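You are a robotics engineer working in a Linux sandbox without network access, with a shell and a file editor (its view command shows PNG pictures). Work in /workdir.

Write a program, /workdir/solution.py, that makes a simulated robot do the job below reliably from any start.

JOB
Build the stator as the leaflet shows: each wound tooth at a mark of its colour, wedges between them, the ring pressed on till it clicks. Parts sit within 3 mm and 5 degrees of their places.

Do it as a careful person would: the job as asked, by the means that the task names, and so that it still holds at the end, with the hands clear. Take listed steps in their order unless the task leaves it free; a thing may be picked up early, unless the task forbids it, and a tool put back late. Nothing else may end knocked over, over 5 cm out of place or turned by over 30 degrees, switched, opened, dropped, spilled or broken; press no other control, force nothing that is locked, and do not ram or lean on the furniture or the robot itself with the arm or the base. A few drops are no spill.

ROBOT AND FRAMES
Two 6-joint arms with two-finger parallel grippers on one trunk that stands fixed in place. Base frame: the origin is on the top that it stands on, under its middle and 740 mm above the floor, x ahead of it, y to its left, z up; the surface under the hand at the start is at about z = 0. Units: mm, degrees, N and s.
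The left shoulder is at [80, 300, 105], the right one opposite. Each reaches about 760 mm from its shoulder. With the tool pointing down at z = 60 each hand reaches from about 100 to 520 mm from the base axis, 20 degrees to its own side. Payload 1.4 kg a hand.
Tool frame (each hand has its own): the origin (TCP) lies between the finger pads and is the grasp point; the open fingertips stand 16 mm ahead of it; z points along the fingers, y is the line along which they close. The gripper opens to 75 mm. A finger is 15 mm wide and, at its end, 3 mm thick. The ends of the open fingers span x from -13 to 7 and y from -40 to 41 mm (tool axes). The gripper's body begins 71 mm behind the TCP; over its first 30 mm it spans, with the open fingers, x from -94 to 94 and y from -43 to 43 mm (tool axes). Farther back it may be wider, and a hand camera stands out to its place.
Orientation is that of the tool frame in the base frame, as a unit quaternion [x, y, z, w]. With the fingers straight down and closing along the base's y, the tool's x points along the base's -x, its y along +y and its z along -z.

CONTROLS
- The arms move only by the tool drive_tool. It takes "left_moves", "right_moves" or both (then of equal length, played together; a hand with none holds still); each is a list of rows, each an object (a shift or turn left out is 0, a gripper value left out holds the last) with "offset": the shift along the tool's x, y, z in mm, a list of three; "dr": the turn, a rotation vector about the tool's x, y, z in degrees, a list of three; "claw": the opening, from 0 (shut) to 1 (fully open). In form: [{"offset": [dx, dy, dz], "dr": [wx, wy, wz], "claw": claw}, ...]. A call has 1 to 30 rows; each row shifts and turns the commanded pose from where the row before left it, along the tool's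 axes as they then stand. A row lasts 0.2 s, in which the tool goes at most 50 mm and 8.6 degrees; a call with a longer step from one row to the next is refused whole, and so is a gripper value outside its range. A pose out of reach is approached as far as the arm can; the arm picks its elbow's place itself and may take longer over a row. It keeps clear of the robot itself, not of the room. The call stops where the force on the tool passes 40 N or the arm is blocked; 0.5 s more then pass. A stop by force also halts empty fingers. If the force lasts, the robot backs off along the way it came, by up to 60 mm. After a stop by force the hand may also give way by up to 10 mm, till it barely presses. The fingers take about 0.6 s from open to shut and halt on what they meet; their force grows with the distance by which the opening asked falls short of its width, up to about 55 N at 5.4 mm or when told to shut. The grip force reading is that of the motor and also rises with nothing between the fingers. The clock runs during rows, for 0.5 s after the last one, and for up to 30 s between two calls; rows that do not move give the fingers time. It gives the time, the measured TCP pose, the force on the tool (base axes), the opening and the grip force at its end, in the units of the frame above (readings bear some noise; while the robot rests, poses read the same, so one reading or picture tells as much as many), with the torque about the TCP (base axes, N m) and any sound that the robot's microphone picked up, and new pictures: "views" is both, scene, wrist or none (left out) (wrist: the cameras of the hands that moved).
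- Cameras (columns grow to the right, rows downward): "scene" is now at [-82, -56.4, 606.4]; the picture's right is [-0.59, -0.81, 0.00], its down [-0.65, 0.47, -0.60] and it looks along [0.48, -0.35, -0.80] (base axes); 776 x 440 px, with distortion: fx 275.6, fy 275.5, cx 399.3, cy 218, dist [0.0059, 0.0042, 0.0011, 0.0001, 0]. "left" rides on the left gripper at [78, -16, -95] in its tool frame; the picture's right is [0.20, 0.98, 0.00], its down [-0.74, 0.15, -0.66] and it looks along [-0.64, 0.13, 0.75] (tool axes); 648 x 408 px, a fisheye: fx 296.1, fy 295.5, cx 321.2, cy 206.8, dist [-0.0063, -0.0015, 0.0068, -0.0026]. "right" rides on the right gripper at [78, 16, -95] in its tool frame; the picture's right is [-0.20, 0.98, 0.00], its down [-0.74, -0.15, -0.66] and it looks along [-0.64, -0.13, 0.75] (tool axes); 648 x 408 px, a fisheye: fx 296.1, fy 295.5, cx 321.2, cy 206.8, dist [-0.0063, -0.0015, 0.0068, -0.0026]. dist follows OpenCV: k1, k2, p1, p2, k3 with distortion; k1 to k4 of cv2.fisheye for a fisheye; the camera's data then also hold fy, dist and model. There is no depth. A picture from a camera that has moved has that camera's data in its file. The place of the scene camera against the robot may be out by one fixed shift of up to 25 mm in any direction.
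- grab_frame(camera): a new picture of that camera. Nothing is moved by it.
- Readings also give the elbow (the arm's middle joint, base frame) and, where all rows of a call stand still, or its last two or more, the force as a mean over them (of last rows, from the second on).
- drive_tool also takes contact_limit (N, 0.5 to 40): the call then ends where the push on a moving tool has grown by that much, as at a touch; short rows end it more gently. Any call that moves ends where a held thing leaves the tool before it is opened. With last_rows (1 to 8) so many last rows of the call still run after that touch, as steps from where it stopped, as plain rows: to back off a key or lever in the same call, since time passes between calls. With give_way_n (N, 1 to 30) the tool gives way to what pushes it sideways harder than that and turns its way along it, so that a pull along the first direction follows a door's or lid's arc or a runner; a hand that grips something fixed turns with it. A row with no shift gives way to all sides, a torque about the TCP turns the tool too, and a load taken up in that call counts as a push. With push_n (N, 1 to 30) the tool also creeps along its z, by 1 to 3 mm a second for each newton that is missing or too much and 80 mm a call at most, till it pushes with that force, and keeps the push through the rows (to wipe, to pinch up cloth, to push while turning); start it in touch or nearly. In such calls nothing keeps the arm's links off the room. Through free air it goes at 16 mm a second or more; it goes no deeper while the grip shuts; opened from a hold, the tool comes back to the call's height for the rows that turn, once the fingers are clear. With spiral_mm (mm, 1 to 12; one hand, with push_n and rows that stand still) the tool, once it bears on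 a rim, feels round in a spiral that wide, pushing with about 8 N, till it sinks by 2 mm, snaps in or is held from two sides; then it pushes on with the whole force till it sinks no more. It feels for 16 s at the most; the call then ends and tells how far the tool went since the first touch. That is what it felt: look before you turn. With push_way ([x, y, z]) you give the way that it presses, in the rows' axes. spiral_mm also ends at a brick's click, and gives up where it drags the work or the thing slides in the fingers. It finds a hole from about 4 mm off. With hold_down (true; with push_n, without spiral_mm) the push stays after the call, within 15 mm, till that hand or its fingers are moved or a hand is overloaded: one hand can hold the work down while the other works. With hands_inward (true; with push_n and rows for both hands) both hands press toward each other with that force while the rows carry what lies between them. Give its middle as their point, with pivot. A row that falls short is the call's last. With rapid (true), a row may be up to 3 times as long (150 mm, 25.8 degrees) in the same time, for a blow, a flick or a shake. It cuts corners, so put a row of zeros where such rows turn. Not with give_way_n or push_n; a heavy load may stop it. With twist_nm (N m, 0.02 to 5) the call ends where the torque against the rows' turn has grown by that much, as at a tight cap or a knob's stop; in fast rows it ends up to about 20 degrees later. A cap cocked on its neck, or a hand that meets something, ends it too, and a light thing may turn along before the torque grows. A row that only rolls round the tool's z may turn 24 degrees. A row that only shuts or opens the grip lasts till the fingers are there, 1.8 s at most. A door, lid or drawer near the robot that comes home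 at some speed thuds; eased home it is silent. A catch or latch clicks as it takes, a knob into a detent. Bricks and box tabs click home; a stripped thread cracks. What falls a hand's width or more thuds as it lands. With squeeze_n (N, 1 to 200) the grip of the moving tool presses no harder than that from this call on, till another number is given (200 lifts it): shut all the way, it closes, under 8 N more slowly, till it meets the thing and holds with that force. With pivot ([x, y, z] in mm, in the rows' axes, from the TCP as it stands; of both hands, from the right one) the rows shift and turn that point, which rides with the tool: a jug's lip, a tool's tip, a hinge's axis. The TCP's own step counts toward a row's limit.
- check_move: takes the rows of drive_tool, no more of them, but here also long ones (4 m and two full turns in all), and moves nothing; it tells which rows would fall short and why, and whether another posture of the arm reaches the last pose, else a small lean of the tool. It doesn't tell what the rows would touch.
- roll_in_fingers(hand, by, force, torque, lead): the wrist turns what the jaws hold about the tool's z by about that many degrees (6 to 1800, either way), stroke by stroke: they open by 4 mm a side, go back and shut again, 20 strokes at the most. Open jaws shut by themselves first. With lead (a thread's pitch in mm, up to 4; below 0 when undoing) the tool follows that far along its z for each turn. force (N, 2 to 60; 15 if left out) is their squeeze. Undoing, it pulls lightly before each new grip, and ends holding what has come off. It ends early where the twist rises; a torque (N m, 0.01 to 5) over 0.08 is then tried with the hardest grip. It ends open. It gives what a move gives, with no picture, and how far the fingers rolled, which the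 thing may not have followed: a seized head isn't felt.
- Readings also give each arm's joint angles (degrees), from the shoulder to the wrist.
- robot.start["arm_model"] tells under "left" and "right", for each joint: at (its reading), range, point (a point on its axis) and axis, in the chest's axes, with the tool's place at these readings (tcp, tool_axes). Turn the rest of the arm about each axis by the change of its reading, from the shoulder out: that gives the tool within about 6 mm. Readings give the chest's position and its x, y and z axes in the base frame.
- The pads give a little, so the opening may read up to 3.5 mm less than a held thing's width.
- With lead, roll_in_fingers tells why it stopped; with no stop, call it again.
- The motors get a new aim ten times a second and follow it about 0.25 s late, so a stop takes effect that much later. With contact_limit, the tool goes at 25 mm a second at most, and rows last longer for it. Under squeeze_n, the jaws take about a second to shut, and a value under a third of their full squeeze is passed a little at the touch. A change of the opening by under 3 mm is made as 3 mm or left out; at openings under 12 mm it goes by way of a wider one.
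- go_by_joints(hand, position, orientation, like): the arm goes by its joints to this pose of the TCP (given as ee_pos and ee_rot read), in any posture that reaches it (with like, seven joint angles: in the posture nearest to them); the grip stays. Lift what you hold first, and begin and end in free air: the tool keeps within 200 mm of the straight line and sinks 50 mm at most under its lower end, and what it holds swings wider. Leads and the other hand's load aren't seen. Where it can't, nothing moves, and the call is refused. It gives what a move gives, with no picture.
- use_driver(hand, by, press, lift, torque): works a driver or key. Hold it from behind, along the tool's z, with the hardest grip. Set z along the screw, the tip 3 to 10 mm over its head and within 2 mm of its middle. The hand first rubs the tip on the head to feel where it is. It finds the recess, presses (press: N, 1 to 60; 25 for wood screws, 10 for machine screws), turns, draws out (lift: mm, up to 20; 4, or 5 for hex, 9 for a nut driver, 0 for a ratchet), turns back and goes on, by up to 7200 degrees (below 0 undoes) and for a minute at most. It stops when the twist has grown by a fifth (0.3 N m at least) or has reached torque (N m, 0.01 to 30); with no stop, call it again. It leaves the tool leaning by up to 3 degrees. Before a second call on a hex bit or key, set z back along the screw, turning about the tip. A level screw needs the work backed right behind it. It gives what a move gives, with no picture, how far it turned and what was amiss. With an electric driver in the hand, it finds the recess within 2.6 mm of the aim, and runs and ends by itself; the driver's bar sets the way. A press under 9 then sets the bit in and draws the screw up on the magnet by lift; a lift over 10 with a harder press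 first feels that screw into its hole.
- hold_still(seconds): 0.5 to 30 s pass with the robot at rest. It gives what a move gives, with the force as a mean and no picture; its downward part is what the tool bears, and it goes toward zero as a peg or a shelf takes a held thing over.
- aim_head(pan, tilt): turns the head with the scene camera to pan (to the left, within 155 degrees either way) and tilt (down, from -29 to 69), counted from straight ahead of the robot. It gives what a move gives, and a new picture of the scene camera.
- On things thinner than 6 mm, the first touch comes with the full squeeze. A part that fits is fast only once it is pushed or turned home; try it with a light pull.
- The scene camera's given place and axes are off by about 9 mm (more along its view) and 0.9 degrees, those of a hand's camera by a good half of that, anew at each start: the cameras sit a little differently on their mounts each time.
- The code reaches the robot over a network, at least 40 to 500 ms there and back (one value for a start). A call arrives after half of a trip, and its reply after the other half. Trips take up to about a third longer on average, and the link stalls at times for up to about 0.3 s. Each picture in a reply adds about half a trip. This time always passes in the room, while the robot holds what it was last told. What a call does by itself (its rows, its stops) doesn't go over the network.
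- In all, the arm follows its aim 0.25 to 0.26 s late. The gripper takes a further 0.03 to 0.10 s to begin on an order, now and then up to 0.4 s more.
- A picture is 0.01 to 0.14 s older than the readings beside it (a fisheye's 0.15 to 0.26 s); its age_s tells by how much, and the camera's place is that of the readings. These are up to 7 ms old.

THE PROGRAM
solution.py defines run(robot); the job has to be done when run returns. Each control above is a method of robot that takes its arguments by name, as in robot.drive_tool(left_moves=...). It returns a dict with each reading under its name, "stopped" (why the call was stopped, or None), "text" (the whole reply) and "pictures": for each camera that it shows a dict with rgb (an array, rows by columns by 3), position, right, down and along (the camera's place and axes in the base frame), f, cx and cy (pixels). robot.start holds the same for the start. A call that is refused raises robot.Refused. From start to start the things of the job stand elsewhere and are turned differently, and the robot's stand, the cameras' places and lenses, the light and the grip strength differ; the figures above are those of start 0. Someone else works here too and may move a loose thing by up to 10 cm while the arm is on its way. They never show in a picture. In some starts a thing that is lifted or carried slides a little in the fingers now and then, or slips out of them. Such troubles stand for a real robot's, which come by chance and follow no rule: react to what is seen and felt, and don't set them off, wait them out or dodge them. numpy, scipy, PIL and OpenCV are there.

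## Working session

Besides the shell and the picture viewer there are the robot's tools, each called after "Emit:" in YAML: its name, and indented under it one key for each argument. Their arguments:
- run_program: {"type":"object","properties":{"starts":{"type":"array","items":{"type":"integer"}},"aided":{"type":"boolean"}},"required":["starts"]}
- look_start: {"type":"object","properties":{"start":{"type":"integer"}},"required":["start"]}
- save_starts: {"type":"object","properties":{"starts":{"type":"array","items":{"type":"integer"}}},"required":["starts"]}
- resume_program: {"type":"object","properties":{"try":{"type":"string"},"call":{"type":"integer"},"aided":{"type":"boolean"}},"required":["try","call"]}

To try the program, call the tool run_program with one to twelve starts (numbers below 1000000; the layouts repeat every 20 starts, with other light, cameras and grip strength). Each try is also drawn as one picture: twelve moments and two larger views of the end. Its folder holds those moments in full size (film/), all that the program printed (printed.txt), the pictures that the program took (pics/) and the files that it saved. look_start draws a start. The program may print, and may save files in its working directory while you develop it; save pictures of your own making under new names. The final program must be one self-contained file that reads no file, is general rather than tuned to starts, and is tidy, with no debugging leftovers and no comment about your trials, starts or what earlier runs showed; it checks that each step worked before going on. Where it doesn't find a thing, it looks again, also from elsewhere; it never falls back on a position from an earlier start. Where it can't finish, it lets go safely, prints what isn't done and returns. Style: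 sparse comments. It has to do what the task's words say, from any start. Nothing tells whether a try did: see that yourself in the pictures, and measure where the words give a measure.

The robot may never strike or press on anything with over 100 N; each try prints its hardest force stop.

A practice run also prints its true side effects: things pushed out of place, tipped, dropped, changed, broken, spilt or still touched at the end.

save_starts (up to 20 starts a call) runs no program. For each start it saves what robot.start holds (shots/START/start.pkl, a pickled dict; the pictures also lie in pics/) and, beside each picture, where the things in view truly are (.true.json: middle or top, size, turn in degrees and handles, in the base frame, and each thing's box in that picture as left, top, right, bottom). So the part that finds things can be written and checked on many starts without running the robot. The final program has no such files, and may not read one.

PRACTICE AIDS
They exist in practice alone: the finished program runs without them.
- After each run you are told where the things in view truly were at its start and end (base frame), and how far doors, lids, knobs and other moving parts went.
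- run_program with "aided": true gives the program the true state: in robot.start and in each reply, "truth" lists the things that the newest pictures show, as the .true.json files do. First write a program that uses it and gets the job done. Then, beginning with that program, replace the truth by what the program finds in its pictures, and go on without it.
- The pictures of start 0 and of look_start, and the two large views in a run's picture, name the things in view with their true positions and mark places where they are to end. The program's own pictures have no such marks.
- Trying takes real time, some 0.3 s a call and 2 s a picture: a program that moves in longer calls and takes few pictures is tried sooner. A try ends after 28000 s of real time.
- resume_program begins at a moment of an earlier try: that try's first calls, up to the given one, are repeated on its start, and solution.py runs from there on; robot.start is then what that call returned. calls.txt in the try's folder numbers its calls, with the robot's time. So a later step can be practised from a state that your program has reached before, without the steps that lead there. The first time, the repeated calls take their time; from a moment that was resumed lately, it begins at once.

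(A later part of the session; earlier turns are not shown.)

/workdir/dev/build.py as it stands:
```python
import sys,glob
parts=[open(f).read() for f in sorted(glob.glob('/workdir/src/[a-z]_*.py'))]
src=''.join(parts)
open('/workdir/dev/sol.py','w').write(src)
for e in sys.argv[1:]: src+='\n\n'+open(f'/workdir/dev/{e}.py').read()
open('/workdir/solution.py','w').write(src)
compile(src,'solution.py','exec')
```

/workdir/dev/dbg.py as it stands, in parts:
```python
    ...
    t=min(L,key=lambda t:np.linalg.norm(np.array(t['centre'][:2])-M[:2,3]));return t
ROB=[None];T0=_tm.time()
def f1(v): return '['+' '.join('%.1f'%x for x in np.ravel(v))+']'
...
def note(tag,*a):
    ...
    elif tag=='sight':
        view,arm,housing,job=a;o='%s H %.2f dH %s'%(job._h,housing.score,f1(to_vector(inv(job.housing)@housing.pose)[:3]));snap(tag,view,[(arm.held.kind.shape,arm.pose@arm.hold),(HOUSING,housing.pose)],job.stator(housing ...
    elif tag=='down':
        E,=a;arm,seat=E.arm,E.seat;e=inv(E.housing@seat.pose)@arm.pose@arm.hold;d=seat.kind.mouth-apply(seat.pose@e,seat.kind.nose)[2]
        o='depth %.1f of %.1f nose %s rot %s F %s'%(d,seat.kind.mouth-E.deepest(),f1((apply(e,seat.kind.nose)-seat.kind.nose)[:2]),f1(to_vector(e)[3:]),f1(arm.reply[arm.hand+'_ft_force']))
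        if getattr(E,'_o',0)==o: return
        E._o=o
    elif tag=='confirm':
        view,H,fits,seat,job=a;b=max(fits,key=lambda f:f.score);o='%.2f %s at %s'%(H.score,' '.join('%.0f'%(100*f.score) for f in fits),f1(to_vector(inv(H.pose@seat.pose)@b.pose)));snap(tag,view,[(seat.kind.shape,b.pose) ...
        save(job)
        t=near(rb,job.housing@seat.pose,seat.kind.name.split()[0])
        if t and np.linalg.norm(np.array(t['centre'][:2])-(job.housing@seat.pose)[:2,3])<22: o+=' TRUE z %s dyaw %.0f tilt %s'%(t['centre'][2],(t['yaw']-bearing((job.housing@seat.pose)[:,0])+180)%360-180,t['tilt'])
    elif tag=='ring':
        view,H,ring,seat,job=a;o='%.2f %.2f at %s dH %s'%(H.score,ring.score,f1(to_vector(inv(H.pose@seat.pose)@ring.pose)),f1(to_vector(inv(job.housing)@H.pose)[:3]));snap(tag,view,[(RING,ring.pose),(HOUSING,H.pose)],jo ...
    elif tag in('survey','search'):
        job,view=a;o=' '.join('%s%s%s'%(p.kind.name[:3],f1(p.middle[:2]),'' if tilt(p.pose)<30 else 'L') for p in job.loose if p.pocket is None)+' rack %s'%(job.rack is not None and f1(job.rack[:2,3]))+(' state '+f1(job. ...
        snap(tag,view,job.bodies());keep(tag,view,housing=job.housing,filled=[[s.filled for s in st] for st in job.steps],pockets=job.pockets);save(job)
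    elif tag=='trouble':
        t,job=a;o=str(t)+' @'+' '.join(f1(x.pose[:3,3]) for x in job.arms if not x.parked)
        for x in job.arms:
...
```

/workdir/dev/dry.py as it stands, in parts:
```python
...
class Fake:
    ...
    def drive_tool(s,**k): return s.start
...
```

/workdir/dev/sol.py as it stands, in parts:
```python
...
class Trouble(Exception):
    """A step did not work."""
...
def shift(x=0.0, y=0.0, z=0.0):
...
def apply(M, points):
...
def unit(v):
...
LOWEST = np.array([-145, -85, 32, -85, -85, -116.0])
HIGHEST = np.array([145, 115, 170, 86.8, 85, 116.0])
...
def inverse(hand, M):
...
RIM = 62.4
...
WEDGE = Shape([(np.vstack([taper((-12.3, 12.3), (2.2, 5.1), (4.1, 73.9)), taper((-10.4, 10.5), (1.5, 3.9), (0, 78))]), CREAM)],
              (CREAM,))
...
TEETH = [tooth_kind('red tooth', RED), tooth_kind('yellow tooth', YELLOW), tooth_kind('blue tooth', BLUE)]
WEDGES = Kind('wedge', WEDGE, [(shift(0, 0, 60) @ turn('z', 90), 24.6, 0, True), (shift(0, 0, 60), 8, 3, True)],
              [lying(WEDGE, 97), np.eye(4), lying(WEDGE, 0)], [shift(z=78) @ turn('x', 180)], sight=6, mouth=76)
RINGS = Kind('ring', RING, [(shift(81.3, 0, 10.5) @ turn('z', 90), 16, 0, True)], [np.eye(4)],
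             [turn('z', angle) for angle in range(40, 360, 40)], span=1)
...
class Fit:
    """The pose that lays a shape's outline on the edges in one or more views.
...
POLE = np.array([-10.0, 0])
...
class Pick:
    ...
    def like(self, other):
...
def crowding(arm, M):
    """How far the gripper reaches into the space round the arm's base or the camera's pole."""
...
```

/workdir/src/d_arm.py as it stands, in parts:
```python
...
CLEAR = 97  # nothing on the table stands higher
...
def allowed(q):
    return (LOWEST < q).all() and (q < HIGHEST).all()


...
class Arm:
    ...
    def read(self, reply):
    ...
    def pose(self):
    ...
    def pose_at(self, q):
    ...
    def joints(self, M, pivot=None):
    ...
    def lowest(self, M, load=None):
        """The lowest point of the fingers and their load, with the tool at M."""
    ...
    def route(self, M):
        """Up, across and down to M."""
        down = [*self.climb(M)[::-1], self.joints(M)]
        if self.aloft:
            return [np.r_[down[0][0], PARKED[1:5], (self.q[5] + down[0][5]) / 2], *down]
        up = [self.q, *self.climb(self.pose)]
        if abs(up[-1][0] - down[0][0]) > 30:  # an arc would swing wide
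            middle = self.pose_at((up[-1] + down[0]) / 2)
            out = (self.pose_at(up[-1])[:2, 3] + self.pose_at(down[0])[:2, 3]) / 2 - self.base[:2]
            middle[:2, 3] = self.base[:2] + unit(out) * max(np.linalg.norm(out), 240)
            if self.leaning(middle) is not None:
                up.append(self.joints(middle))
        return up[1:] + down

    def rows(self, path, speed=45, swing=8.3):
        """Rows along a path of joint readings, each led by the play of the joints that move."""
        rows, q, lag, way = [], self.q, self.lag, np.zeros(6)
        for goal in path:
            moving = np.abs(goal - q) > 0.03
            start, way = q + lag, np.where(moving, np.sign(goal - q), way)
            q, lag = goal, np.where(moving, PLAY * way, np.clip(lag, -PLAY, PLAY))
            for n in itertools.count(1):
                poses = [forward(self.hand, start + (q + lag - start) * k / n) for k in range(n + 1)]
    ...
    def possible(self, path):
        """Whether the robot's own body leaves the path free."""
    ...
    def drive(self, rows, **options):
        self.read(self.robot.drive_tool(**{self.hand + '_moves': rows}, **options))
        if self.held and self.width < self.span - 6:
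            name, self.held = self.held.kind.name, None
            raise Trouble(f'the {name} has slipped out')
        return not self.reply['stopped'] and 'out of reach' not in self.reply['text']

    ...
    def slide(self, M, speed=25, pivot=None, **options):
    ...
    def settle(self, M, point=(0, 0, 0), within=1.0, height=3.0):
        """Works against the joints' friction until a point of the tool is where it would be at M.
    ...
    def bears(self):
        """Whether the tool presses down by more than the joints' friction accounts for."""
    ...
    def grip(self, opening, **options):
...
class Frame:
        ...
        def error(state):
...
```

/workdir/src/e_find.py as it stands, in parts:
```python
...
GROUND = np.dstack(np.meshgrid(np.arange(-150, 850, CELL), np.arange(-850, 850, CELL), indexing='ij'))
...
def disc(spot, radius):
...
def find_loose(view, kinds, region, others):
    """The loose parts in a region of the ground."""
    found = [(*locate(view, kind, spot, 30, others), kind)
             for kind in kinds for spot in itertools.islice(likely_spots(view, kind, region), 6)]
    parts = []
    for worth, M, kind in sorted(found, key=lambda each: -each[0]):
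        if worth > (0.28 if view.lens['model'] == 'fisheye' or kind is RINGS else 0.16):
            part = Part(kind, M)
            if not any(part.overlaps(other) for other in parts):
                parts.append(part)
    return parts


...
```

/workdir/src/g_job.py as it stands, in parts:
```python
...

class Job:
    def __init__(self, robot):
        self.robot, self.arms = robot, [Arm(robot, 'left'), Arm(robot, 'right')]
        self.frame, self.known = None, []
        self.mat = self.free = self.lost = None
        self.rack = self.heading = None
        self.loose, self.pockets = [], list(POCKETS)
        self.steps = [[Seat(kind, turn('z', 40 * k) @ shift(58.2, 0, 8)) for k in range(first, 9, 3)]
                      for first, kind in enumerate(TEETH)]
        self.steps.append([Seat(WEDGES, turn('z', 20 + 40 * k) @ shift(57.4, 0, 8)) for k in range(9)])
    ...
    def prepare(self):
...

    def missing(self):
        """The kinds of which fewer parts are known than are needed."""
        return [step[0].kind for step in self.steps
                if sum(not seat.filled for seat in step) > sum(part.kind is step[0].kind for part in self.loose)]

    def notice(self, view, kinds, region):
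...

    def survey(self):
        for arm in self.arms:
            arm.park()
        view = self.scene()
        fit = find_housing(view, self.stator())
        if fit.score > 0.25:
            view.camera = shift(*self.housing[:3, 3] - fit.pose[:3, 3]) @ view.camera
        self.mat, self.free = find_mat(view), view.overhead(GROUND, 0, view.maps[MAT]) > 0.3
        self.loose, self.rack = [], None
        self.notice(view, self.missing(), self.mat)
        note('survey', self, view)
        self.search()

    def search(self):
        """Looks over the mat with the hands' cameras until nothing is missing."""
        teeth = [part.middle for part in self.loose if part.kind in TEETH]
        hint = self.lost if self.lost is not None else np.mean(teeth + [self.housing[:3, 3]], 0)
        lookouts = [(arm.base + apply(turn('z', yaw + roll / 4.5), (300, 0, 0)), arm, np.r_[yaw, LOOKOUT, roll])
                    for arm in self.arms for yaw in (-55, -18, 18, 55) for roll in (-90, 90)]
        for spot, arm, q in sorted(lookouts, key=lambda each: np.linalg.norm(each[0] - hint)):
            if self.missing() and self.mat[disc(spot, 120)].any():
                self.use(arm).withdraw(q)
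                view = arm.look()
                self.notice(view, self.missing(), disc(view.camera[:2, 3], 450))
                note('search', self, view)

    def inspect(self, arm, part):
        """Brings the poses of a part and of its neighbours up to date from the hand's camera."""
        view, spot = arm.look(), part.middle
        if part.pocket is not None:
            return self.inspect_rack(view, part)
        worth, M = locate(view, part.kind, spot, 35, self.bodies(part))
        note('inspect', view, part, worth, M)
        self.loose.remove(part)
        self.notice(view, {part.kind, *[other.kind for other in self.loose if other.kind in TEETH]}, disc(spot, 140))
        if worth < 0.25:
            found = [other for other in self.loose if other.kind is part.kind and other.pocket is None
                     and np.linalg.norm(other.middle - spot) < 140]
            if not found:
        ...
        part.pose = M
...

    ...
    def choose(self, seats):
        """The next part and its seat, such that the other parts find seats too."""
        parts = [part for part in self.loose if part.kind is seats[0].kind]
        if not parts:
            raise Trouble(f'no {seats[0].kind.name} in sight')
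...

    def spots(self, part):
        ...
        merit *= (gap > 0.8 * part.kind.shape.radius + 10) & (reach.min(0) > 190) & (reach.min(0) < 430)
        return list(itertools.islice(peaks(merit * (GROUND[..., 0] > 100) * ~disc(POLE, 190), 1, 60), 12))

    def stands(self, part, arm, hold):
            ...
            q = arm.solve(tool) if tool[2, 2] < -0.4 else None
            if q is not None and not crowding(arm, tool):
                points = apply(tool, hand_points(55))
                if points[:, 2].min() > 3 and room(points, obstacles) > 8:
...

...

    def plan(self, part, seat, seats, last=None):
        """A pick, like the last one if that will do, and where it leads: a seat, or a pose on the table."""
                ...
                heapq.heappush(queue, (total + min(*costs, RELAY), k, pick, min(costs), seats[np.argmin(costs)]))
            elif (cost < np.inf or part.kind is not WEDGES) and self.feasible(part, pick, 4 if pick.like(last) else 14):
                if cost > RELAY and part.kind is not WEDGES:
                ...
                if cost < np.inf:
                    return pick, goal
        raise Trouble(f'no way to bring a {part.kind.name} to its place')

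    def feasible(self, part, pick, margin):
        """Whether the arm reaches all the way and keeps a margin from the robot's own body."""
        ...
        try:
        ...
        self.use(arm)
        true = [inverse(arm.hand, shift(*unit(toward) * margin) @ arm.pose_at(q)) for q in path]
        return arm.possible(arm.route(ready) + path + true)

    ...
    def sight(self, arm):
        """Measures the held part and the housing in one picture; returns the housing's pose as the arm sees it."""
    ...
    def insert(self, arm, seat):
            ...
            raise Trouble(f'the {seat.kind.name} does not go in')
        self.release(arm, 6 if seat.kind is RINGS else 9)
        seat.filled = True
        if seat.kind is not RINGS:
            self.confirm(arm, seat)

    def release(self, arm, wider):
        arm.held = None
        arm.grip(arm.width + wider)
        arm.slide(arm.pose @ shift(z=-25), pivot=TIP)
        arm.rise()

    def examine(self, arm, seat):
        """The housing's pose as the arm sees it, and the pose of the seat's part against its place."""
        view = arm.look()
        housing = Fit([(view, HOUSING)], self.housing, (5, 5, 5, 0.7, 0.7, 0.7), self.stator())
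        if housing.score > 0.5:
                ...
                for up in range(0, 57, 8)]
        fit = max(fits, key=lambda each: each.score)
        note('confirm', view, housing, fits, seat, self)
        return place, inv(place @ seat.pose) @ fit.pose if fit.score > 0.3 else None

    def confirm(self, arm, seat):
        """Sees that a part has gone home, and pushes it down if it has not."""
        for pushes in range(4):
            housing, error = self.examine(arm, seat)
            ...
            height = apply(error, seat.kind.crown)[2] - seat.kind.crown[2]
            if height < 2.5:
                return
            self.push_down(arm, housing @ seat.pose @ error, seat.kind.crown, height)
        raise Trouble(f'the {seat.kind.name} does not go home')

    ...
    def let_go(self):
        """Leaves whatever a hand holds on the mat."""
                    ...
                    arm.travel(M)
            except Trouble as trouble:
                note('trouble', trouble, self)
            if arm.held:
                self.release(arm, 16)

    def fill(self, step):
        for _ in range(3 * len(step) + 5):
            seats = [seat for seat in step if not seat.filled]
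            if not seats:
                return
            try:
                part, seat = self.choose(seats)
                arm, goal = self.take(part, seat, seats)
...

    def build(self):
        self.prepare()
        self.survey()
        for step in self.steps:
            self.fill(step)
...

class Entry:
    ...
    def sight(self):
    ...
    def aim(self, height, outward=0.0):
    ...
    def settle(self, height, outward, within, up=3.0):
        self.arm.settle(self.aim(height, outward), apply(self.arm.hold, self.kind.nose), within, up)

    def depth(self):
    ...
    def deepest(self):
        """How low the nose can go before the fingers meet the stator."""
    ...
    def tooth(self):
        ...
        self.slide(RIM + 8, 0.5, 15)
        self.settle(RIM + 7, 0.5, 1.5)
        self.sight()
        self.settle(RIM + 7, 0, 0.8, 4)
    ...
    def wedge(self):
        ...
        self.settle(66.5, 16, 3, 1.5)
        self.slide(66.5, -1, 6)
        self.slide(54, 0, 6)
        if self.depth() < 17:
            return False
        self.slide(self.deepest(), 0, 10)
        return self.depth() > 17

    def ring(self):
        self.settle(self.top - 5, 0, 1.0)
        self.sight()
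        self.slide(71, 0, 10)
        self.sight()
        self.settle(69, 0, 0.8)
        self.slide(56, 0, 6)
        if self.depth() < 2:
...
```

View /workdir/runs/032_start40/film.png

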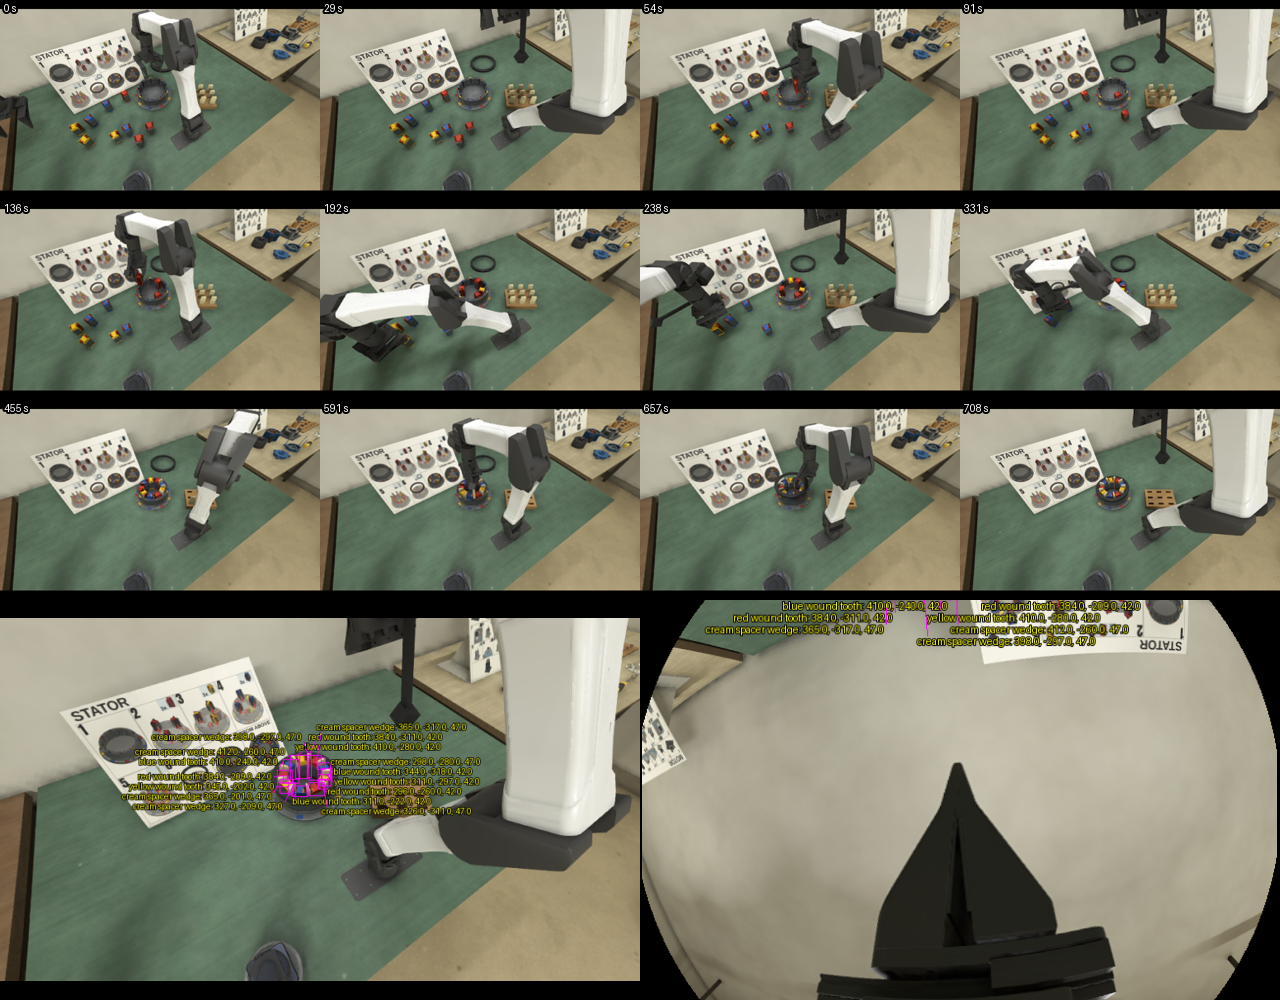

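```bash
cd /workdir; for s in 54 45; do grep -aE -B2 "confirm .*TRUE z 47" runs/032_start$s/log.txt | grep -aE "confirm|down depth (4|5|3)" | cut -c1-150 | sed -E 's/confirm .* at/confirm/'; done; grep -a "plan wedge" runs/032_start54/log.txt | tail -5; sed -n 272,280p runs/032_start40/calls.txt | cut -c1-250
```

```text
#259 s41 392s down depth 49.4 of 49.7 nose [-1.6 -1.1] rot [-0.1 0.1 0.1] F [-1.5 0.2 0.3]
#262 s42 395s confirm [1.0 -0.2 0.5 0.4 1.1 1.4] TRUE z 47.0 dyaw 1 tilt 0
#281 s45 424s down depth 49.5 of 49.6 nose [-1.7 0.5] rot [-0.2 0.5 -0.0] F [2.3 2.4 1.2]
#284 s46 428s confirm [-0.4 0.0 0.4 0.0 -0.5 -0.7] TRUE z 47.0 dyaw -1 tilt 0
#303 s49 455s down depth 50.9 of 50.4 nose [-1.1 -0.3] rot [0.1 -0.2 0.1] F [2.8 0.8 1.0]
#306 s50 458s confirm [-0.1 0.2 -0.3 -0.3 -0.0 -0.4] TRUE z 47.0 dyaw -0 tilt 0
#322 s53 486s down depth 46.8 of 51.0 nose [-1.2 0.2] rot [-0.2 0.1 -0.1] F [4.2 1.8 1.6]
#325 s54 490s confirm [0.7 -0.2 -0.1 0.1 0.4 -0.8] TRUE z 47.0 dyaw 1 tilt 0
#340 s57 511s down depth 51.0 of 51.7 nose [0.1 0.9] rot [0.3 -0.1 -0.2] F [3.4 1.2 0.9]
#343 s58 515s confirm [-1.7 0.2 0.1 -0.2 -1.6 -2.0] TRUE z 47.0 dyaw -1 tilt 0
#392 s65 579s down depth 52.0 of 50.0 nose [-1.1 -0.3] rot [-0.0 0.5 0.0] F [3.0 2.3 0.7]
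#395 s66 583s confirm [-0.0 -0.1 0.2 0.0 -0.1 -0.7] TRUE z 47.0 dyaw -0 tilt 0
#411 s69 611s down depth 52.6 of 51.6 nose [-1.8 -1.3] rot [-0.1 0.2 -0.4] F [4.4 2.4 3.4]
#414 s70 616s confirm [-0.3 0.2 0.4 -0.4 -0.4 -0.4] TRUE z 47.0 dyaw 1 tilt 0
#429 s71 659s down depth 49.2 of 48.1 nose [0.9 -0.6] rot [-0.1 -0.3 0.0] F [1.6 0.1 0.7]
#432 s72 661s confirm [-1.0 -0.2 0.4 0.3 -1.0 0.4] TRUE z 47.0 dyaw 3 tilt 0
#501 s85 749s down depth 49.9 of 51.1 nose [-2.7 0.3] rot [-0.2 0.2 -0.0] F [2.8 2.4 1.2]
#504 s86 751s confirm [0.7 -0.1 -0.5 0.1 0.6 -0.2] TRUE z 47.0 dyaw 2 tilt 0
#522 s89 775s down depth 51.0 of 49.4 nose [-0.8 0.7] rot [-0.1 0.1 0.3] F [1.1 0.5 0.1]
#525 s90 777s confirm [-0.1 -0.4 1.8 0.4 -0.1 -0.1] TRUE z 47.0 dyaw 2 tilt 0
#543 s93 799s down depth 53.3 of 51.4 nose [-1.7 1.3] rot [0.5 0.1 -0.2] F [-0.2 0.1 3.2]
#546 s94 802s confirm [0.1 0.0 -0.5 -0.0 -0.0 -0.6] TRUE z 47.0 dyaw 2 tilt 0
#684 s123 969s down depth 45.9 of 46.3 nose [0.4 -0.1] rot [0.1 0.2 -0.1] F [-0.1 0.0 1.2]
#688 s124 972s confirm [-0.7 0.0 1.4 0.1 -0.9 -1.3] TRUE z 47.0 dyaw 1 tilt 180
#716 s128 1004s down depth 49.9 of 48.8 nose [-0.5 0.6] rot [-0.2 -0.0 0.1] F [3.0 2.1 1.4]
#719 s129 1007s confirm [-0.1 -0.1 -0.6 0.0 -0.3 -0.1] TRUE z 47.0 dyaw 2 tilt 0
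#366 s63 548s plan wedge [416.1 -340.4] right w25 cost 4.0 roll 68 tilt 21 -> seat -60
#395 s66 583s plan wedge [403.8 -378.2] right w25 cost 2.0 roll -89 tilt 11 -> seat -20
#397 s67 588s plan wedge [402.1 -381.6] right w25 cost 2.0 roll -88 tilt 11 -> seat -20
#414 s70 616s plan wedge [427.1 -305.6] right w25 cost 4.0 roll 80 tilt 19 -> seat -140
#416 s71 619s plan wedge [429.7 -298.9] right w25 cost 4.0 roll 78 tilt 19 -> seat -140
272 389.5 s drive_tool
273 391.2 s drive_tool
274 392.5 s drive_tool
275 394.0 s drive_tool
276 395.1 s drive_tool
277 396.2 s drive_tool
278 396.4 s grab_frame
279 397.3 s check_move
280 399.2 s drive_tool
```

```bash
cd /workdir
python - <<'E'
import re
def sub(f,a,b,n=1):
    p='/workdir/src/'+f;s=open(p).read();assert s.count(a)>=1,(f,a[:60]);open(p,'w').write(s.replace(a,b) if n==0 else s.replace(a,b,n))
sub('d_arm.py',"""    return (LOWEST < q).all() and (q < HIGHEST).all()""",
"""    return (LOWEST < q).all() and (q < HIGHEST).all() and q[3] < 87.4 - 60 / (q[2] - 13.8)""")
sub('d_arm.py',"""                up.append(self.joints(middle))
        return up[1:] + down
""","""                up.append(self.joints(middle))
        return up[1:] + self.across(up[-1], down[0]) + down

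    def across(self, start, end):
        \"\"\"Stations between two postures, wherever the hand or its load would dip.\"\"\"
        poses = [self.pose_at(start + (end - start) * share) for share in (0.2, 0.4, 0.6, 0.8)]
        lows = [self.lowest(M) for M in poses]
        if min(low[2] for low in lows) > CLEAR - 10:
            return []
        return [self.joints(shift(z=max(0, CLEAR - low[2])) @ M, low) for M, low in zip(poses, lows)]
""")
sub('e_find.py',"""        if worth > (0.28 if view.lens['model'] == 'fisheye' or kind is RINGS else 0.16):
""","""        if M is not None and worth > (0.28 if kind is RINGS or np.linalg.norm((M - view.camera)[:3, 3]) < 330 else 0.17):
""")
g='g_job.py'
sub(g,"""    def survey(self):
        for arm in self.arms:""","""    def survey(self, kind):
        \"\"\"Finds the loose parts anew, at least one of the given kind.\"\"\"
        for arm in self.arms:""")
sub(g,"""        self.search()

    def search(self):
        \"\"\"Looks over the mat with the hands' cameras until nothing is missing.\"\"\"
""","""        self.search(kind)

    def search(self, kind):
        \"\"\"Looks over the mat with the hands' cameras.\"\"\"
""")
sub(g,"""            if self.missing() and self.mat[disc(spot, 120)].any():""","""            if not self.parts(kind) and self.mat[disc(spot, 120)].any():""")
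sub(g,"""    def missing(self):
        \"\"\"The kinds of which fewer parts are known than are needed.\"\"\"
        return [step[0].kind for step in self.steps
                if sum(not seat.filled for seat in step) > sum(part.kind is step[0].kind for part in self.loose)]
""","""    def parts(self, kind):
        return [part for part in self.loose if part.kind is kind]

    def missing(self):
        \"\"\"The kinds of which fewer parts are known than are needed.\"\"\"
        return [step[0].kind for step in self.steps if len(empty(step)) > len(self.parts(step[0].kind))]
""")
sub(g,"""class Job:
""","""def empty(seats):
    return [seat for seat in seats if not seat.filled]


class Job:
""")
sub(g,"""{part.kind, *[other.kind for other in self.loose if other.kind in TEETH]}""","""{part.kind, *[step[0].kind for step in self.steps[:3] if empty(step)]}""")
sub(g,"""            found = [other for other in self.loose if other.kind is part.kind and other.pocket is None
                     and np.linalg.norm(other.middle - spot) < 140]""","""            found = [other for other in self.parts(part.kind) if other.pocket is None and np.linalg.norm(other.middle - spot) < 140]""")
sub(g,"""        parts = [part for part in self.loose if part.kind is seats[0].kind]
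""","""        parts = self.parts(seats[0].kind)
""")
sub(g,"""(GROUND[..., 0] > 100) * ~disc(POLE, 190)""","""(GROUND[..., 0] > 100) * ~disc(POLE, 150 + part.kind.shape.radius)""")
sub(g,"""            if q is not None and not crowding(arm, tool):
                points""","""            if q is not None and not crowding(arm, tool) and np.linalg.norm(tool[:2, 3] - POLE) > 190:
                points""")
sub(g,"""        true = [inverse(arm.hand, shift(*unit(toward) * margin) @ arm.pose_at(q)) for q in path]
        return arm.possible(arm.route(ready) + path + true)""","""        nearer = [np.clip(inverse(arm.hand, shift(*unit(toward) * margin) @ arm.pose_at(q)), LOWEST, HIGHEST - 2) for q in path]
        return arm.possible(arm.route(ready) + path + nearer)""")
sub(g,"""    def plan(self, part, seat, seats, last=None):""","""    def plan(self, part, seat, seats, last=None, margin=14):""")
sub(g,"""4 if pick.like(last) else 14):""","""min(4, margin) if pick.like(last) else margin):""")
sub(g,"""                    return pick, goal
        raise Trouble(f'no way""","""                    return pick, goal
        if margin > 0:
            return self.plan(part, seat, seats, last, margin - 7)
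        raise Trouble(f'no way""")
sub(g,"""        self.release(arm, 6 if seat.kind is RINGS else 9)
        seat.filled = True
        if seat.kind is not RINGS:
            self.confirm(arm, seat)

    def release(self, arm, wider):
        arm.held = None
        arm.grip(arm.width + wider)
""","""        self.release(arm, 6 if seat.kind is RINGS else 9)
        seat.filled = True
        if seat.kind is RINGS:
            return
        for _ in range(4):
            entry.housing, error = self.confirm(arm, seat)
            if seat.kind is not WEDGES or abs(error[0, 3]) < 1.7:
                return
            entry.recentre(error[0, 3])

    def release(self, arm, wider):
        arm.held, width = None, arm.width
        arm.grip(width + 3.2)  # the fingers guide the part while it sinks
        arm.grip(width + max(wider, 6.5))
""")
sub(g,"""        fit = max(fits, key=lambda each: each.score)
        note('confirm'""","""        fit = max(fits, key=lambda each: each.score)
        if seat.kind is WEDGES:
            standing = Fit([(view, WEDGE)], place @ seat.pose, (4, 1.5, 0.3, 0.3, 0.3, 3), others, (5, 3, 2))
            fit = standing if standing.score > fit.score - 0.2 else fit
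        note('confirm'""")
sub(g,"""note('confirm', view, housing, fits, seat, self)""","""note('confirm', view, housing, fits, fit, seat, self)""")
sub(g,"""        for pushes in range(4):""","""        for _ in range(4):""")
sub(g,"""            if height < 2.5:
                return
""","""            if height < 2.5:
                return housing, error
""")
sub(g,"""            seats = [seat for seat in step if not seat.filled]
            if not seats:
                return
            try:
                part, seat""","""            seats = empty(step)
            if not seats:
                return
            try:
                if not self.parts(seats[0].kind):
                    self.survey(seats[0].kind)
                part, seat""")
sub(g,"""            except Trouble as trouble:
                note('trouble', trouble, self)
                self.lost = next((arm.pose[:3, 3] for arm in self.arms if not arm.parked), None)
                self.let_go()
                self.survey()
""","""            except Trouble as trouble:
                note('trouble', trouble, self)
                self.lost = next((arm.pose[:3, 3] for arm in self.arms if not arm.parked), None)
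                self.let_go()
                self.loose = []
""")
sub(g,"""        self.prepare()
        self.survey()
""","""        self.prepare()
""")
sub(g,"""        self.arm.settle(self.aim(height, outward), apply(self.arm.hold, self.kind.nose), within, up)""","""        return self.arm.settle(self.aim(height, outward), apply(self.arm.hold, self.kind.nose), within, up)""")
sub(g,"""        self.settle(RIM + 7, 0.5, 1.5)
        self.sight()""","""        if not self.settle(RIM + 7, 0.5, 1.5):
            return False
        self.sight()""")
sub(g,"""        self.slide(66.5, -1, 6)
        self.slide(54, 0, 6)
""","""        self.slide(66.5, -1, 6)
        if self.depth() < 3 and self.arm.bears():
            return False
        self.slide(54, 0, 6)
""")
sub(g,"""    def ring(self):
        self.settle(self.top - 5, 0, 1.0)
        self.sight()
        self.slide(71, 0, 10)
        self.sight()
        self.settle(69, 0, 0.8)
""","""    def recentre(self, outward):
        \"\"\"Takes a standing wedge by its top and moves it to the middle of its slot.\"\"\"
        arm, low = self.arm, self.deepest()
        arm.slide(self.aim(low + 16, outward), opening=arm.span + 12)
        self.settle(low + 14, outward, 1.5)
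        self.slide(low, outward, 6)
        self.settle(low - 0.5, outward, 2, 1.2)
        arm.grip(0)
        note('regrip', arm.width, self.depth())
        self.slide(low + 5, 0, 6)
        self.settle(low + 4, 0, 0.7)
        self.slide(low - 1, 0, 4)
        note('regrip', arm.width, self.depth())
        self.job.release(arm, 9)

    def ring(self):
        self.settle(self.top - 5, 0, 1.0)
        self.sight()
        self.slide(71, 0, 10)
        self.sight()
        if not self.settle(69, 0, 0.8):
            return False
""")
sub('d_arm.py',"""        self.read(self.robot.drive_tool(**{self.hand + '_moves': rows}, **options))
""","""        try:
            self.read(self.robot.drive_tool(**{self.hand + '_moves': rows}, **options))
        except self.robot.Refused as refusal:
            raise Trouble(f'a move was refused: {refusal}') from refusal
""")
p='/workdir/dev/dbg.py';s=open(p).read()
s=s.replace("view,H,fits,seat,job=a;b=max(fits,key=lambda f:f.score);","view,H,fits,b,seat,job=a;")
s=s.replace("o+=' TRUE z %s dyaw","o+=' TRUE r %.1f'%truer(rb,t)+' z %s dyaw")
s=s.replace("ROB=[None];T0","""def truer(rb,t):
    te=np.array([x['centre'][:2] for x in rb.truth if 'tooth' in x['name'] and abs(x['centre'][2]-42)<2])
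    return np.linalg.norm(te.mean(0)-t['centre'][:2])-57.4 if len(te)==9 and 'wedge' in t['name'] else np.nan
ROB=[None];T0""")
open(p,'w').write(s)
E
python dev/build.py dbg; grep -n "self.loose = \[\]\|self.rack = None\|self.loose, self.rack" src/g_job.py
```

```text
124:        self.loose, self.rack = [], None
491:                self.loose = []
```

```bash
cd /workdir; echo /workdir/runs/032_start40/state_257.pkl > dev/RES; python dev/build.py dbg res; sed -i 's/abs(error\[0, 3\]) < 1.7/abs(error[0, 3]) < 1.0/' solution.py
```

```text
(no output)
```

Emit:
resume_program:
  try: "032_start40"
  call: 257
  aided: true

```text
start 40: the program ran to its end; ended at 820 s after 366 calls; force stops 0; side effects: none; picture: runs/035_start40/film.png
truly, at the start (base frame, mm): red wound tooth middle [407.0, -120.0, 34.0], turned 8.0 degrees; yellow wound tooth middle [345.0, 137.0, 34.0], turned 0.0 degrees; blue wound tooth middle [396.0, -17.0, 34.0], turned 3.0 degrees; red wound tooth middle [147.0, -78.0, 34.0], turned -19.0 degrees; yellow wound tooth middle [262.0, 113.0, 34.0], turned 30.0 degrees; blue wound tooth middle [353.0, 74.0, 34.0], turned 29.0 degrees; red wound tooth middle [174.0, -144.0, 34.0], turned -12.0 degrees; yellow wound tooth middle [217.0, 1.0, 34.0], turned 4.0 degrees; blue wound tooth middle [219.0, -54.0, 34.0], turned -2.0 degrees; cream spacer wedge middle [153.0, -437.0, 45.0], turned -123.0 degrees; cream spacer wedge middle [125.0, -481.0, 45.0], turned -123.0 degrees; cream spacer wedge middle [215.0, -415.0, 45.0], turned -123.0 degrees; cream spacer wedge middle [187.0, -458.0, 45.0], turned -123.0 degrees; cream spacer wedge middle [159.0, -502.0, 45.0], turned -123.0 degrees; cream spacer wedge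 middle [249.0, -436.0, 45.0], turned -123.0 degrees; cream spacer wedge middle [221.0, -480.0, 45.0], turned -123.0 degrees
truly, at the end (base frame, mm): red wound tooth middle [384.0, -210.0, 42.0], turned 60.0 degrees; yellow wound tooth middle [345.0, -202.0, 42.0], turned 101.0 degrees; blue wound tooth middle [410.0, -240.0, 42.0], turned 20.0 degrees; red wound tooth middle [296.0, -260.0, 42.0], turned 180.0 degrees; yellow wound tooth middle [410.0, -281.0, 42.0], turned -20.0 degrees; blue wound tooth middle [311.0, -222.0, 42.0], turned 142.0 degrees; red wound tooth middle [384.0, -311.0, 42.0], turned -59.0 degrees; yellow wound tooth middle [311.0, -297.0, 42.0], turned -140.0 degrees; blue wound tooth middle [344.0, -318.0, 42.0], turned -99.0 degrees; cream spacer wedge middle [365.0, -203.0, 47.0], turned 80.0 degrees; cream spacer wedge middle [327.0, -210.0, 47.0], turned 121.0 degrees; cream spacer wedge middle [399.0, -297.0, 47.0], turned -40.0 degrees; cream spacer wedge middle [302.0, -279.0, 47.0], turned -160.0 degrees; cream spacer wedge middle [170.0, 75.0, 4.0], turned 39.0 degrees; cream spacer wedge middle [414.0, -261.0, 47.0], turned 0.0 degrees; cream spacer wedge middle [326.0, -310.0, 47.0], turned -120.0 degrees
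Not done: not every wedge is in place
```

```bash
cd /workdir; grep -aE "confirm|regrip|trouble|survey|search|   #|plan|grip" runs/035_start40/log.txt | sed -E 's/confirm .* at/confirm/' | cut -c1-150 | head -80
```

```text
#3 s0 264s plan wedge [211.9 -414.9] right w25 cost 0.0 roll 3 tilt 0 -> seat 140
#6 s1 268s plan wedge [208.3 -417.2] right w25 cost 0.0 roll 3 tilt 1 -> seat 140
#9 s1 270s grip w 23.6 off [1.7 2.2 2.6]
#27 s4 294s confirm [2.5 -0.2 0.0 0.0 0.0 0.1] TRUE r 3.2 z 47.0 dyaw 1 tilt 0
#31 s4 297s regrip 23.20 50.35
#38 s4 304s regrip 23.20 50.20
#42 s5 308s confirm [-1.8 -0.1 0.0 0.0 0.0 -0.0] TRUE r -1.9 z 47.0 dyaw 0 tilt 0
#46 s5 311s regrip 23.20 48.89
#52 s5 316s regrip 23.20 49.17
#56 s6 319s confirm [1.2 -0.2 0.0 0.0 0.0 0.3] TRUE r 1.3 z 47.0 dyaw 0 tilt 0
#60 s6 322s regrip 23.20 48.89
#63 s6 325s regrip 23.20 46.98
#67 s7 329s confirm [-1.9 -0.2 -0.0 0.0 0.0 -0.3] TRUE r -1.9 z 47.0 dyaw 0 tilt 0
#72 s7 332s regrip 23.20 49.61
#74 s7 334s regrip 23.20 49.85
#78 s7 337s plan wedge [241.9 -439.2] right w25 cost 0.0 roll 3 tilt 1 -> seat 180
#81 s8 340s plan wedge [241.6 -438.9] right w25 cost 0.0 roll 3 tilt 1 -> seat 180
#84 s8 342s grip w 23.6 off [2.1 0.6 1.0]
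#99 s11 361s confirm [0.4 -0.2 -0.0 0.0 0.0 0.1] TRUE r 0.7 z 47.0 dyaw 0 tilt 0
#100 s11 362s plan wedge [179.8 -460.9] right w25 cost 0.0 roll 16 tilt 1 -> seat -140
#103 s12 365s plan wedge [177.0 -459.2] right w25 cost 0.0 roll 15 tilt 1 -> seat 20
#106 s12 367s grip w 23.6 off [0.8 -0.5 2.4]
#143 s19 413s trouble the wedge does not go in @[350.3 -218.9 144.7]
#153 s20 431s survey wed[170.3 71.6]L rin[561.9 -464.4] rack [181.3 -460.8] state [-3.0 0.5 -0.2 -1.8 4.6 -1.5 -0.6 -1.1 1.2 0.5 -0.3 0.1 349.4 -263.8
#155 s20 433s plan wedge [119.5 -482.5] right w25 cost 2.0 roll 37 tilt 10 -> seat -100
#158 s21 436s plan wedge [118.5 -481.4] right w25 cost 0.0 roll 31 tilt 2 -> seat -100
#162 s21 439s grip w 23.6 off [0.7 -0.2 1.1]
#181 s24 465s confirm [-0.4 -0.3 -0.0 0.0 -0.0 0.4] TRUE r 0.1 z 47.0 dyaw 1 tilt 0
#182 s24 465s plan wedge [152.6 -503.3] right w25 cost 0.0 roll 27 tilt 2 -> seat -60
#185 s25 468s plan wedge [151.8 -503.1] right w25 cost 0.0 roll 27 tilt 1 -> seat -60
#189 s25 471s grip w 23.6 off [-1.3 0.7 2.6]
#207 s28 497s confirm [0.5 -0.5 0.3 0.7 0.7 0.4] TRUE r 1.6 z 47.0 dyaw 0 tilt 0
#207 s28 497s plan wedge [185.6 -525.0] right w25 cost 0.0 roll 23 tilt 1 -> seat -140
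#209 s29 500s plan wedge [184.2 -525.4] right w25 cost 0.0 roll 23 tilt 1 -> seat -140
#215 s29 504s grip w 23.6 off [-0.6 -1.0 0.4]
#231 s32 526s confirm [-0.7 -0.7 -0.0 0.0 -0.0 0.7]
#232 s32 527s plan wedge [173.8 -394.6] right w8 cost 3.0 roll -70 tilt 1 -> seat 20
#235 s33 531s plan wedge [171.9 -394.5] right w8 cost 3.0 roll -69 tilt 1 -> seat 20
#239 s33 534s grip w 8.7 off [-0.1 0.4 1.9]
#256 s36 557s confirm [0.8 -0.0 0.0 -0.0 0.0 0.0] TRUE r 0.6 z 47.0 dyaw 0 tilt 0
#257 s36 558s plan wedge [143.2 -438.2] right w8 cost 3.0 roll -54 tilt 1 -> seat 60
#260 s37 563s plan wedge [142.8 -437.7] right w8 cost 3.0 roll -54 tilt 1 -> seat 60
#267 s37 567s grip w 8.7 off [-0.0 0.2 0.6]
#285 s40 595s confirm [-0.8 0.3 -0.0 -0.0 0.0 0.1] TRUE r -0.9 z 47.0 dyaw 0 tilt 0
#285 s40 595s plan wedge [209.6 -481.5] right w8 cost 3.0 roll 96 tilt 1 -> seat 100
#287 s41 597s plan wedge [211.2 -479.1] right w8 cost 3.0 roll 95 tilt 1 -> seat 100
#293 s41 601s grip w 8.1 off [0.2 1.8 -0.7]
#328 s48 643s confirm [-2.0 0.1 0.0 -0.0 -0.0 -1.6]
#332 s48 646s regrip 7.40 50.65
#337 s48 650s regrip 7.80 50.44
#341 s49 654s confirm [-0.9 -0.4 0.0 0.1 -0.0 0.5]
#342 s50 655s trouble no way to bring a wedge to its place @[296.2 -246.2 119.1]
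#344 s51 659s survey wed[170.1 71.5]L rin[560.7 -463.9] wed[559.4 79.4]L rack False state [-3.0 0.5 -0.2 -1.8 4.7 -1.5 -0.6 -1.2 1.3 0.4 -0.3 0.3 349.
#344 s51 659s trouble no way to bring a wedge to its place @
#345 s52 662s survey wed[170.1 71.5]L rin[561.3 -464.1] wed[559.2 79.5]L rack False state [-3.0 0.5 -0.2 -1.8 4.7 -1.5 -0.6 -1.2 1.3 0.4 -0.3 0.3 349.
#345 s52 662s trouble no way to bring a wedge to its place @
#346 s53 665s survey wed[169.7 71.9]L rin[560.6 -463.8] wed[559.8 79.9]L rack False state [-3.0 0.5 -0.2 -1.8 4.7 -1.5 -0.6 -1.2 1.3 0.4 -0.3 0.3 349.
#346 s53 665s trouble no way to bring a wedge to its place @
#347 s54 669s survey wed[169.7 71.8]L rin[560.8 -464.2] wed[558.7 79.6]L rack False state [-3.0 0.5 -0.2 -1.8 4.7 -1.5 -0.6 -1.2 1.3 0.4 -0.3 0.3 349.
#347 s54 669s trouble no way to bring a wedge to its place @
#348 s55 672s survey wed[169.7 71.8]L wed[-138.0 -325.1]L wed[-138.4 -415.9]L wed[-139.3 -479.7]L wed[-138.4 -367.6]L rin[561.1 -464.2] rack False sta
#348 s55 672s trouble no way to bring a wedge to its place @
#349 s56 675s survey wed[170.3 71.3]L wed[-132.0 -232.6]L rin[561.4 -464.2] wed[559.3 79.4]L rack False state [-3.0 0.5 -0.2 -1.8 4.7 -1.5 -0.6 -1.2 1
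#349 s56 675s trouble no way to bring a wedge to its place @
#350 s57 678s survey wed[170.0 71.6]L wed[-132.3 -234.1]L rin[561.4 -464.4] wed[559.6 79.5]L rack False state [-3.0 0.5 -0.2 -1.8 4.7 -1.5 -0.6 -1.2 1
#350 s57 678s trouble no way to bring a wedge to its place @
#351 s58 681s survey wed[170.1 71.5]L wed[-132.1 -241.7]L rin[561.4 -464.1] wed[559.4 79.5]L rack False state [-3.0 0.5 -0.2 -1.8 4.7 -1.5 -0.6 -1.2 1
#351 s58 681s trouble no way to bring a wedge to its place @
#352 s59 684s survey wed[170.0 71.5]L wed[-132.0 -232.1]L rin[560.7 -463.8] wed[559.3 79.7]L rack False state [-3.0 0.5 -0.2 -1.8 4.7 -1.5 -0.6 -1.2 1
#352 s59 684s trouble no way to bring a wedge to its place @
#353 s60 687s survey wed[169.8 71.7]L wed[-132.5 -239.1]L rin[560.5 -463.8] wed[559.1 79.8]L rack False state [-3.0 0.5 -0.2 -1.8 4.7 -1.5 -0.6 -1.2 1
#353 s60 687s trouble no way to bring a wedge to its place @
#354 s61 690s survey wed[169.7 71.9]L rin[560.9 -464.1] wed[558.9 79.7]L rack False state [-3.0 0.5 -0.2 -1.8 4.7 -1.5 -0.6 -1.2 1.3 0.4 -0.3 0.3 349.
#354 s61 690s trouble no way to bring a wedge to its place @
#355 s62 693s survey wed[169.8 71.8]L rin[560.6 -463.8] wed[559.2 79.7]L rack False state [-3.0 0.5 -0.2 -1.8 4.7 -1.5 -0.6 -1.2 1.3 0.4 -0.3 0.3 349.
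#355 s62 693s trouble no way to bring a wedge to its place @
#356 s63 696s survey wed[169.9 71.7]L wed[-132.5 -239.7]L rin[560.7 -463.9] wed[559.2 79.4]L rack False state [-3.0 0.5 -0.2 -1.8 4.7 -1.5 -0.6 -1.2 1
#356 s63 696s trouble no way to bring a wedge to its place @
#357 s64 699s survey wed[169.9 71.7]L rin[561.1 -464.1] wed[558.4 79.4]L rack False state [-3.0 0.5 -0.2 -1.8 4.7 -1.5 -0.6 -1.2 1.3 0.4 -0.3 0.3 349.
#357 s64 699s trouble no way to bring a wedge to its place @
```

```bash
cd /workdir; awk 'NR>=4 && NR<=92' runs/035_start40/log.txt | grep -av "^#[0-9]* s[0-9]* [0-9]*s \(plan\|rack\|check\)" | sed -E 's/confirm .* at/confirm/; s/^(#[0-9]+) s[0-9]+ [0-9]+s/\1/' | cut -c1-130
```

```text
#7 settled 0 [1.0 -1.2 -0.9] [0.7 -0.6 1.1]
#8 settled 0 [-0.2 1.9 -1.3] [-0.2 -0.4 0.3]
#9 grip w 23.6 off [1.7 2.2 2.6]
#12 sight 0.93 dhold [1.0 2.4 2.9 0.9 -1.0 0.1] H 0.95 dH [-1.2 -0.6 -0.9]
#15 settled 2 [0.3 0.8 -1.7] [0.7 0.0 0.7]
#16 sight 0.95 dhold [0.0 0.2 -0.2 0.1 -0.0 -0.1] H 0.95 dH [-2.3 -0.5 -1.2]
#17 settled 1 [-0.2 -0.0 -3.4] [0.7 -0.1 1.0]
#20 settled 2 [-1.4 0.3 -0.3] [0.5 0.3 -2.7]
#21 down depth 10.7 of 49.0 nose [-1.3 -0.1] rot [0.1 -0.3 0.2] F [-3.2 0.8 -2.1]
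#22 down depth 20.2 of 49.0 nose [-2.3 0.6] rot [0.1 0.7 -0.0] F [2.8 0.8 1.1]
#23 down depth 50.7 of 49.0 nose [0.9 -0.4] rot [0.1 -0.1 0.2] F [0.3 -0.5 0.7]
#27 confirm [2.5 -0.2 0.0 0.0 0.0 0.1] TRUE r 3.2 z 47.0 dyaw 1 tilt 0
#29 settled 1 [-0.7 0.3 -0.1] [2.0 -0.7 1.0]
#30 settled 0 [-1.0 0.9 -1.0] [-0.3 0.4 0.6]
#31 down depth 50.3 of 49.0 nose [2.7 -1.2] rot [-0.4 -0.1 -0.1] F [0.8 0.8 2.3]
#31 regrip 23.20 50.35
#37 settled 5 [-0.2 0.2 -0.9] [-0.9 2.0 1.9]
#38 down depth 50.2 of 49.0 nose [-1.2 -0.8] rot [-0.2 0.2 0.1] F [-0.6 1.0 1.0]
#38 regrip 23.20 50.20
#42 confirm [-1.8 -0.1 0.0 0.0 0.0 -0.0] TRUE r -1.9 z 47.0 dyaw 0 tilt 0
#44 settled 1 [-0.5 -0.3 -0.3] [0.1 0.2 0.2]
#45 settled 0 [1.1 -0.7 0.9] [1.1 1.2 0.6]
#46 down depth 48.9 of 49.0 nose [-3.0 0.6] rot [-0.3 0.3 0.0] F [0.2 0.3 1.8]
#46 regrip 23.20 48.89
#51 settled 4 [-0.0 -0.1 -2.2] [0.6 0.2 -0.2]
#52 down depth 49.2 of 49.0 nose [-0.3 -0.0] rot [0.1 -0.1 0.3] F [-0.9 -1.2 2.9]
#52 regrip 23.20 49.17
#56 confirm [1.2 -0.2 0.0 0.0 0.0 0.3] TRUE r 1.3 z 47.0 dyaw 0 tilt 0
#58 settled 1 [-0.4 0.4 -0.6] [2.5 0.7 1.9]
#59 settled 0 [-0.3 1.2 0.8] [0.8 1.5 1.4]
#60 down depth 48.9 of 49.0 nose [0.9 -1.1] rot [-0.1 0.0 0.0] F [0.0 -0.4 2.6]
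#60 regrip 23.20 48.89
#62 settled 1 [-0.2 0.6 0.3] [-2.5 -0.6 -0.2]
#63 down depth 47.0 of 49.0 nose [-2.2 -0.1] rot [-0.2 0.5 0.0] F [1.7 1.1 1.0]
#63 regrip 23.20 46.98
#67 confirm [-1.9 -0.2 -0.0 0.0 0.0 -0.3] TRUE r -1.9 z 47.0 dyaw 0 tilt 0
#69 settled 1 [-0.2 -0.6 -0.8] [0.5 -0.3 0.7]
#71 settled 1 [0.4 -1.0 -0.1] [2.0 -0.7 0.8]
#72 down depth 49.6 of 49.0 nose [-1.7 0.7] rot [0.3 -0.1 0.1] F [1.8 -0.7 0.2]
#72 regrip 23.20 49.61
#73 settled 0 [-0.3 -0.4 0.5] [1.9 -0.5 -0.6]
#74 down depth 49.8 of 49.0 nose [-0.3 0.8] rot [0.2 0.0 -0.0] F [0.9 -0.1 3.4]
#74 regrip 23.20 49.85
#82 settled 0 [1.0 -0.0 1.2] [0.7 -1.2 0.7]
#83 settled 0 [-0.4 1.5 0.1] [1.1 0.6 1.7]
#84 grip w 23.6 off [2.1 0.6 1.0]
#87 sight 1.00 dhold [0.9 2.1 1.6 0.8 -1.0 0.0] H 0.89 dH [-0.7 -1.1 -0.2]
#89 settled 1 [-0.3 -1.1 0.9] [3.0 0.6 2.5]
#90 sight 1.00 dhold [-0.0 0.1 -0.1 0.0 0.1 0.1] H 0.91 dH [-0.8 -0.7 0.2]
#91 settled 1 [-0.3 0.3 -0.6] [2.8 -1.8 0.8]
#92 settled 0 [0.1 0.3 0.3] [2.3 -0.2 1.2]
#93 down depth 9.4 of 50.3 nose [-0.9 -0.7] rot [-0.1 -0.3 -0.3] F [-2.0 -0.6 -0.5]
#94 down depth 20.5 of 50.3 nose [-1.1 0.6] rot [0.2 0.2 0.2] F [2.4 1.0 0.2]
#95 down depth 50.9 of 50.3 nose [0.7 0.3] rot [-0.0 -0.1 0.2] F [-0.3 0.1 0.7]
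#99 confirm [0.4 -0.2 -0.0 0.0 0.0 0.1] TRUE r 0.7 z 47.0 dyaw 0 tilt 0
#104 settled 0 [0.5 0.6 0.0] [0.6 -1.6 0.7]
#105 settled 0 [-1.1 -0.1 -2.1] [0.6 0.4 1.1]
#106 grip w 23.6 off [0.8 -0.5 2.4]
#109 sight 0.69 dhold [0.1 -1.6 5.2 -1.2 -0.1 -3.2] H 0.92 dH [1.5 -0.9 0.7]
#110 settled 0 [0.6 -0.0 0.6] [-3.4 -1.2 -2.0]
#111 sight 0.75 dhold [-0.3 -1.0 -1.3 0.3 -0.1 -5.6] H 0.92 dH [2.8 -0.2 0.6]
#116 settled 5 [0.4 -0.9 3.2] [-2.8 -1.2 -3.4]
#118 settled 1 [1.9 -0.1 9.3] [1.8 -0.2 13.5]
#119 down depth 0.0 of 48.0 nose [14.2 -2.3] rot [-1.4 -3.6 0.1] F [2.8 2.3 14.0]
#121 sight 0.81 dhold [0.1 -1.1 -0.2 -0.7 -0.3 -2.6] H 0.86 dH [-1.9 -1.6 0.6]
#125 settled 3 [-0.9 -0.6 0.9] [3.0 1.9 1.3]
#126 sight 0.80 dhold [-0.1 -0.3 -0.7 -0.0 0.2 -0.5] H 0.89 dH [0.9 -0.5 1.3]
#127 settled 1 [0.7 0.8 -0.6] [-2.0 -1.0 -0.5]
#129 settled 1 [2.3 1.1 7.8] [2.3 0.0 12.7]
#130 down depth 1.3 of 48.8 nose [14.6 -3.0] rot [-1.8 -3.5 -0.1] F [3.0 3.3 13.9]
#132 sight 0.81 dhold [0.2 -0.6 1.0 -1.1 -0.3 -0.4] H 0.83 dH [-2.1 -0.7 0.9]
#136 settled 3 [0.8 0.4 1.2] [2.0 0.3 0.5]
#137 sight 0.83 dhold [-0.1 -0.3 -0.6 0.1 0.3 -0.5] H 0.88 dH [0.8 -0.8 1.0]
#138 settled 1 [0.0 0.2 0.6] [-0.9 -0.6 -1.4]
#140 settled 1 [1.6 -0.7 8.7] [0.3 0.4 11.7]
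#141 down depth 0.7 of 48.3 nose [13.6 -2.0] rot [-1.5 -3.3 -0.0] F [2.0 2.9 14.1]
#143 trouble the wedge does not go in @[350.3 -218.9 144.7]
```

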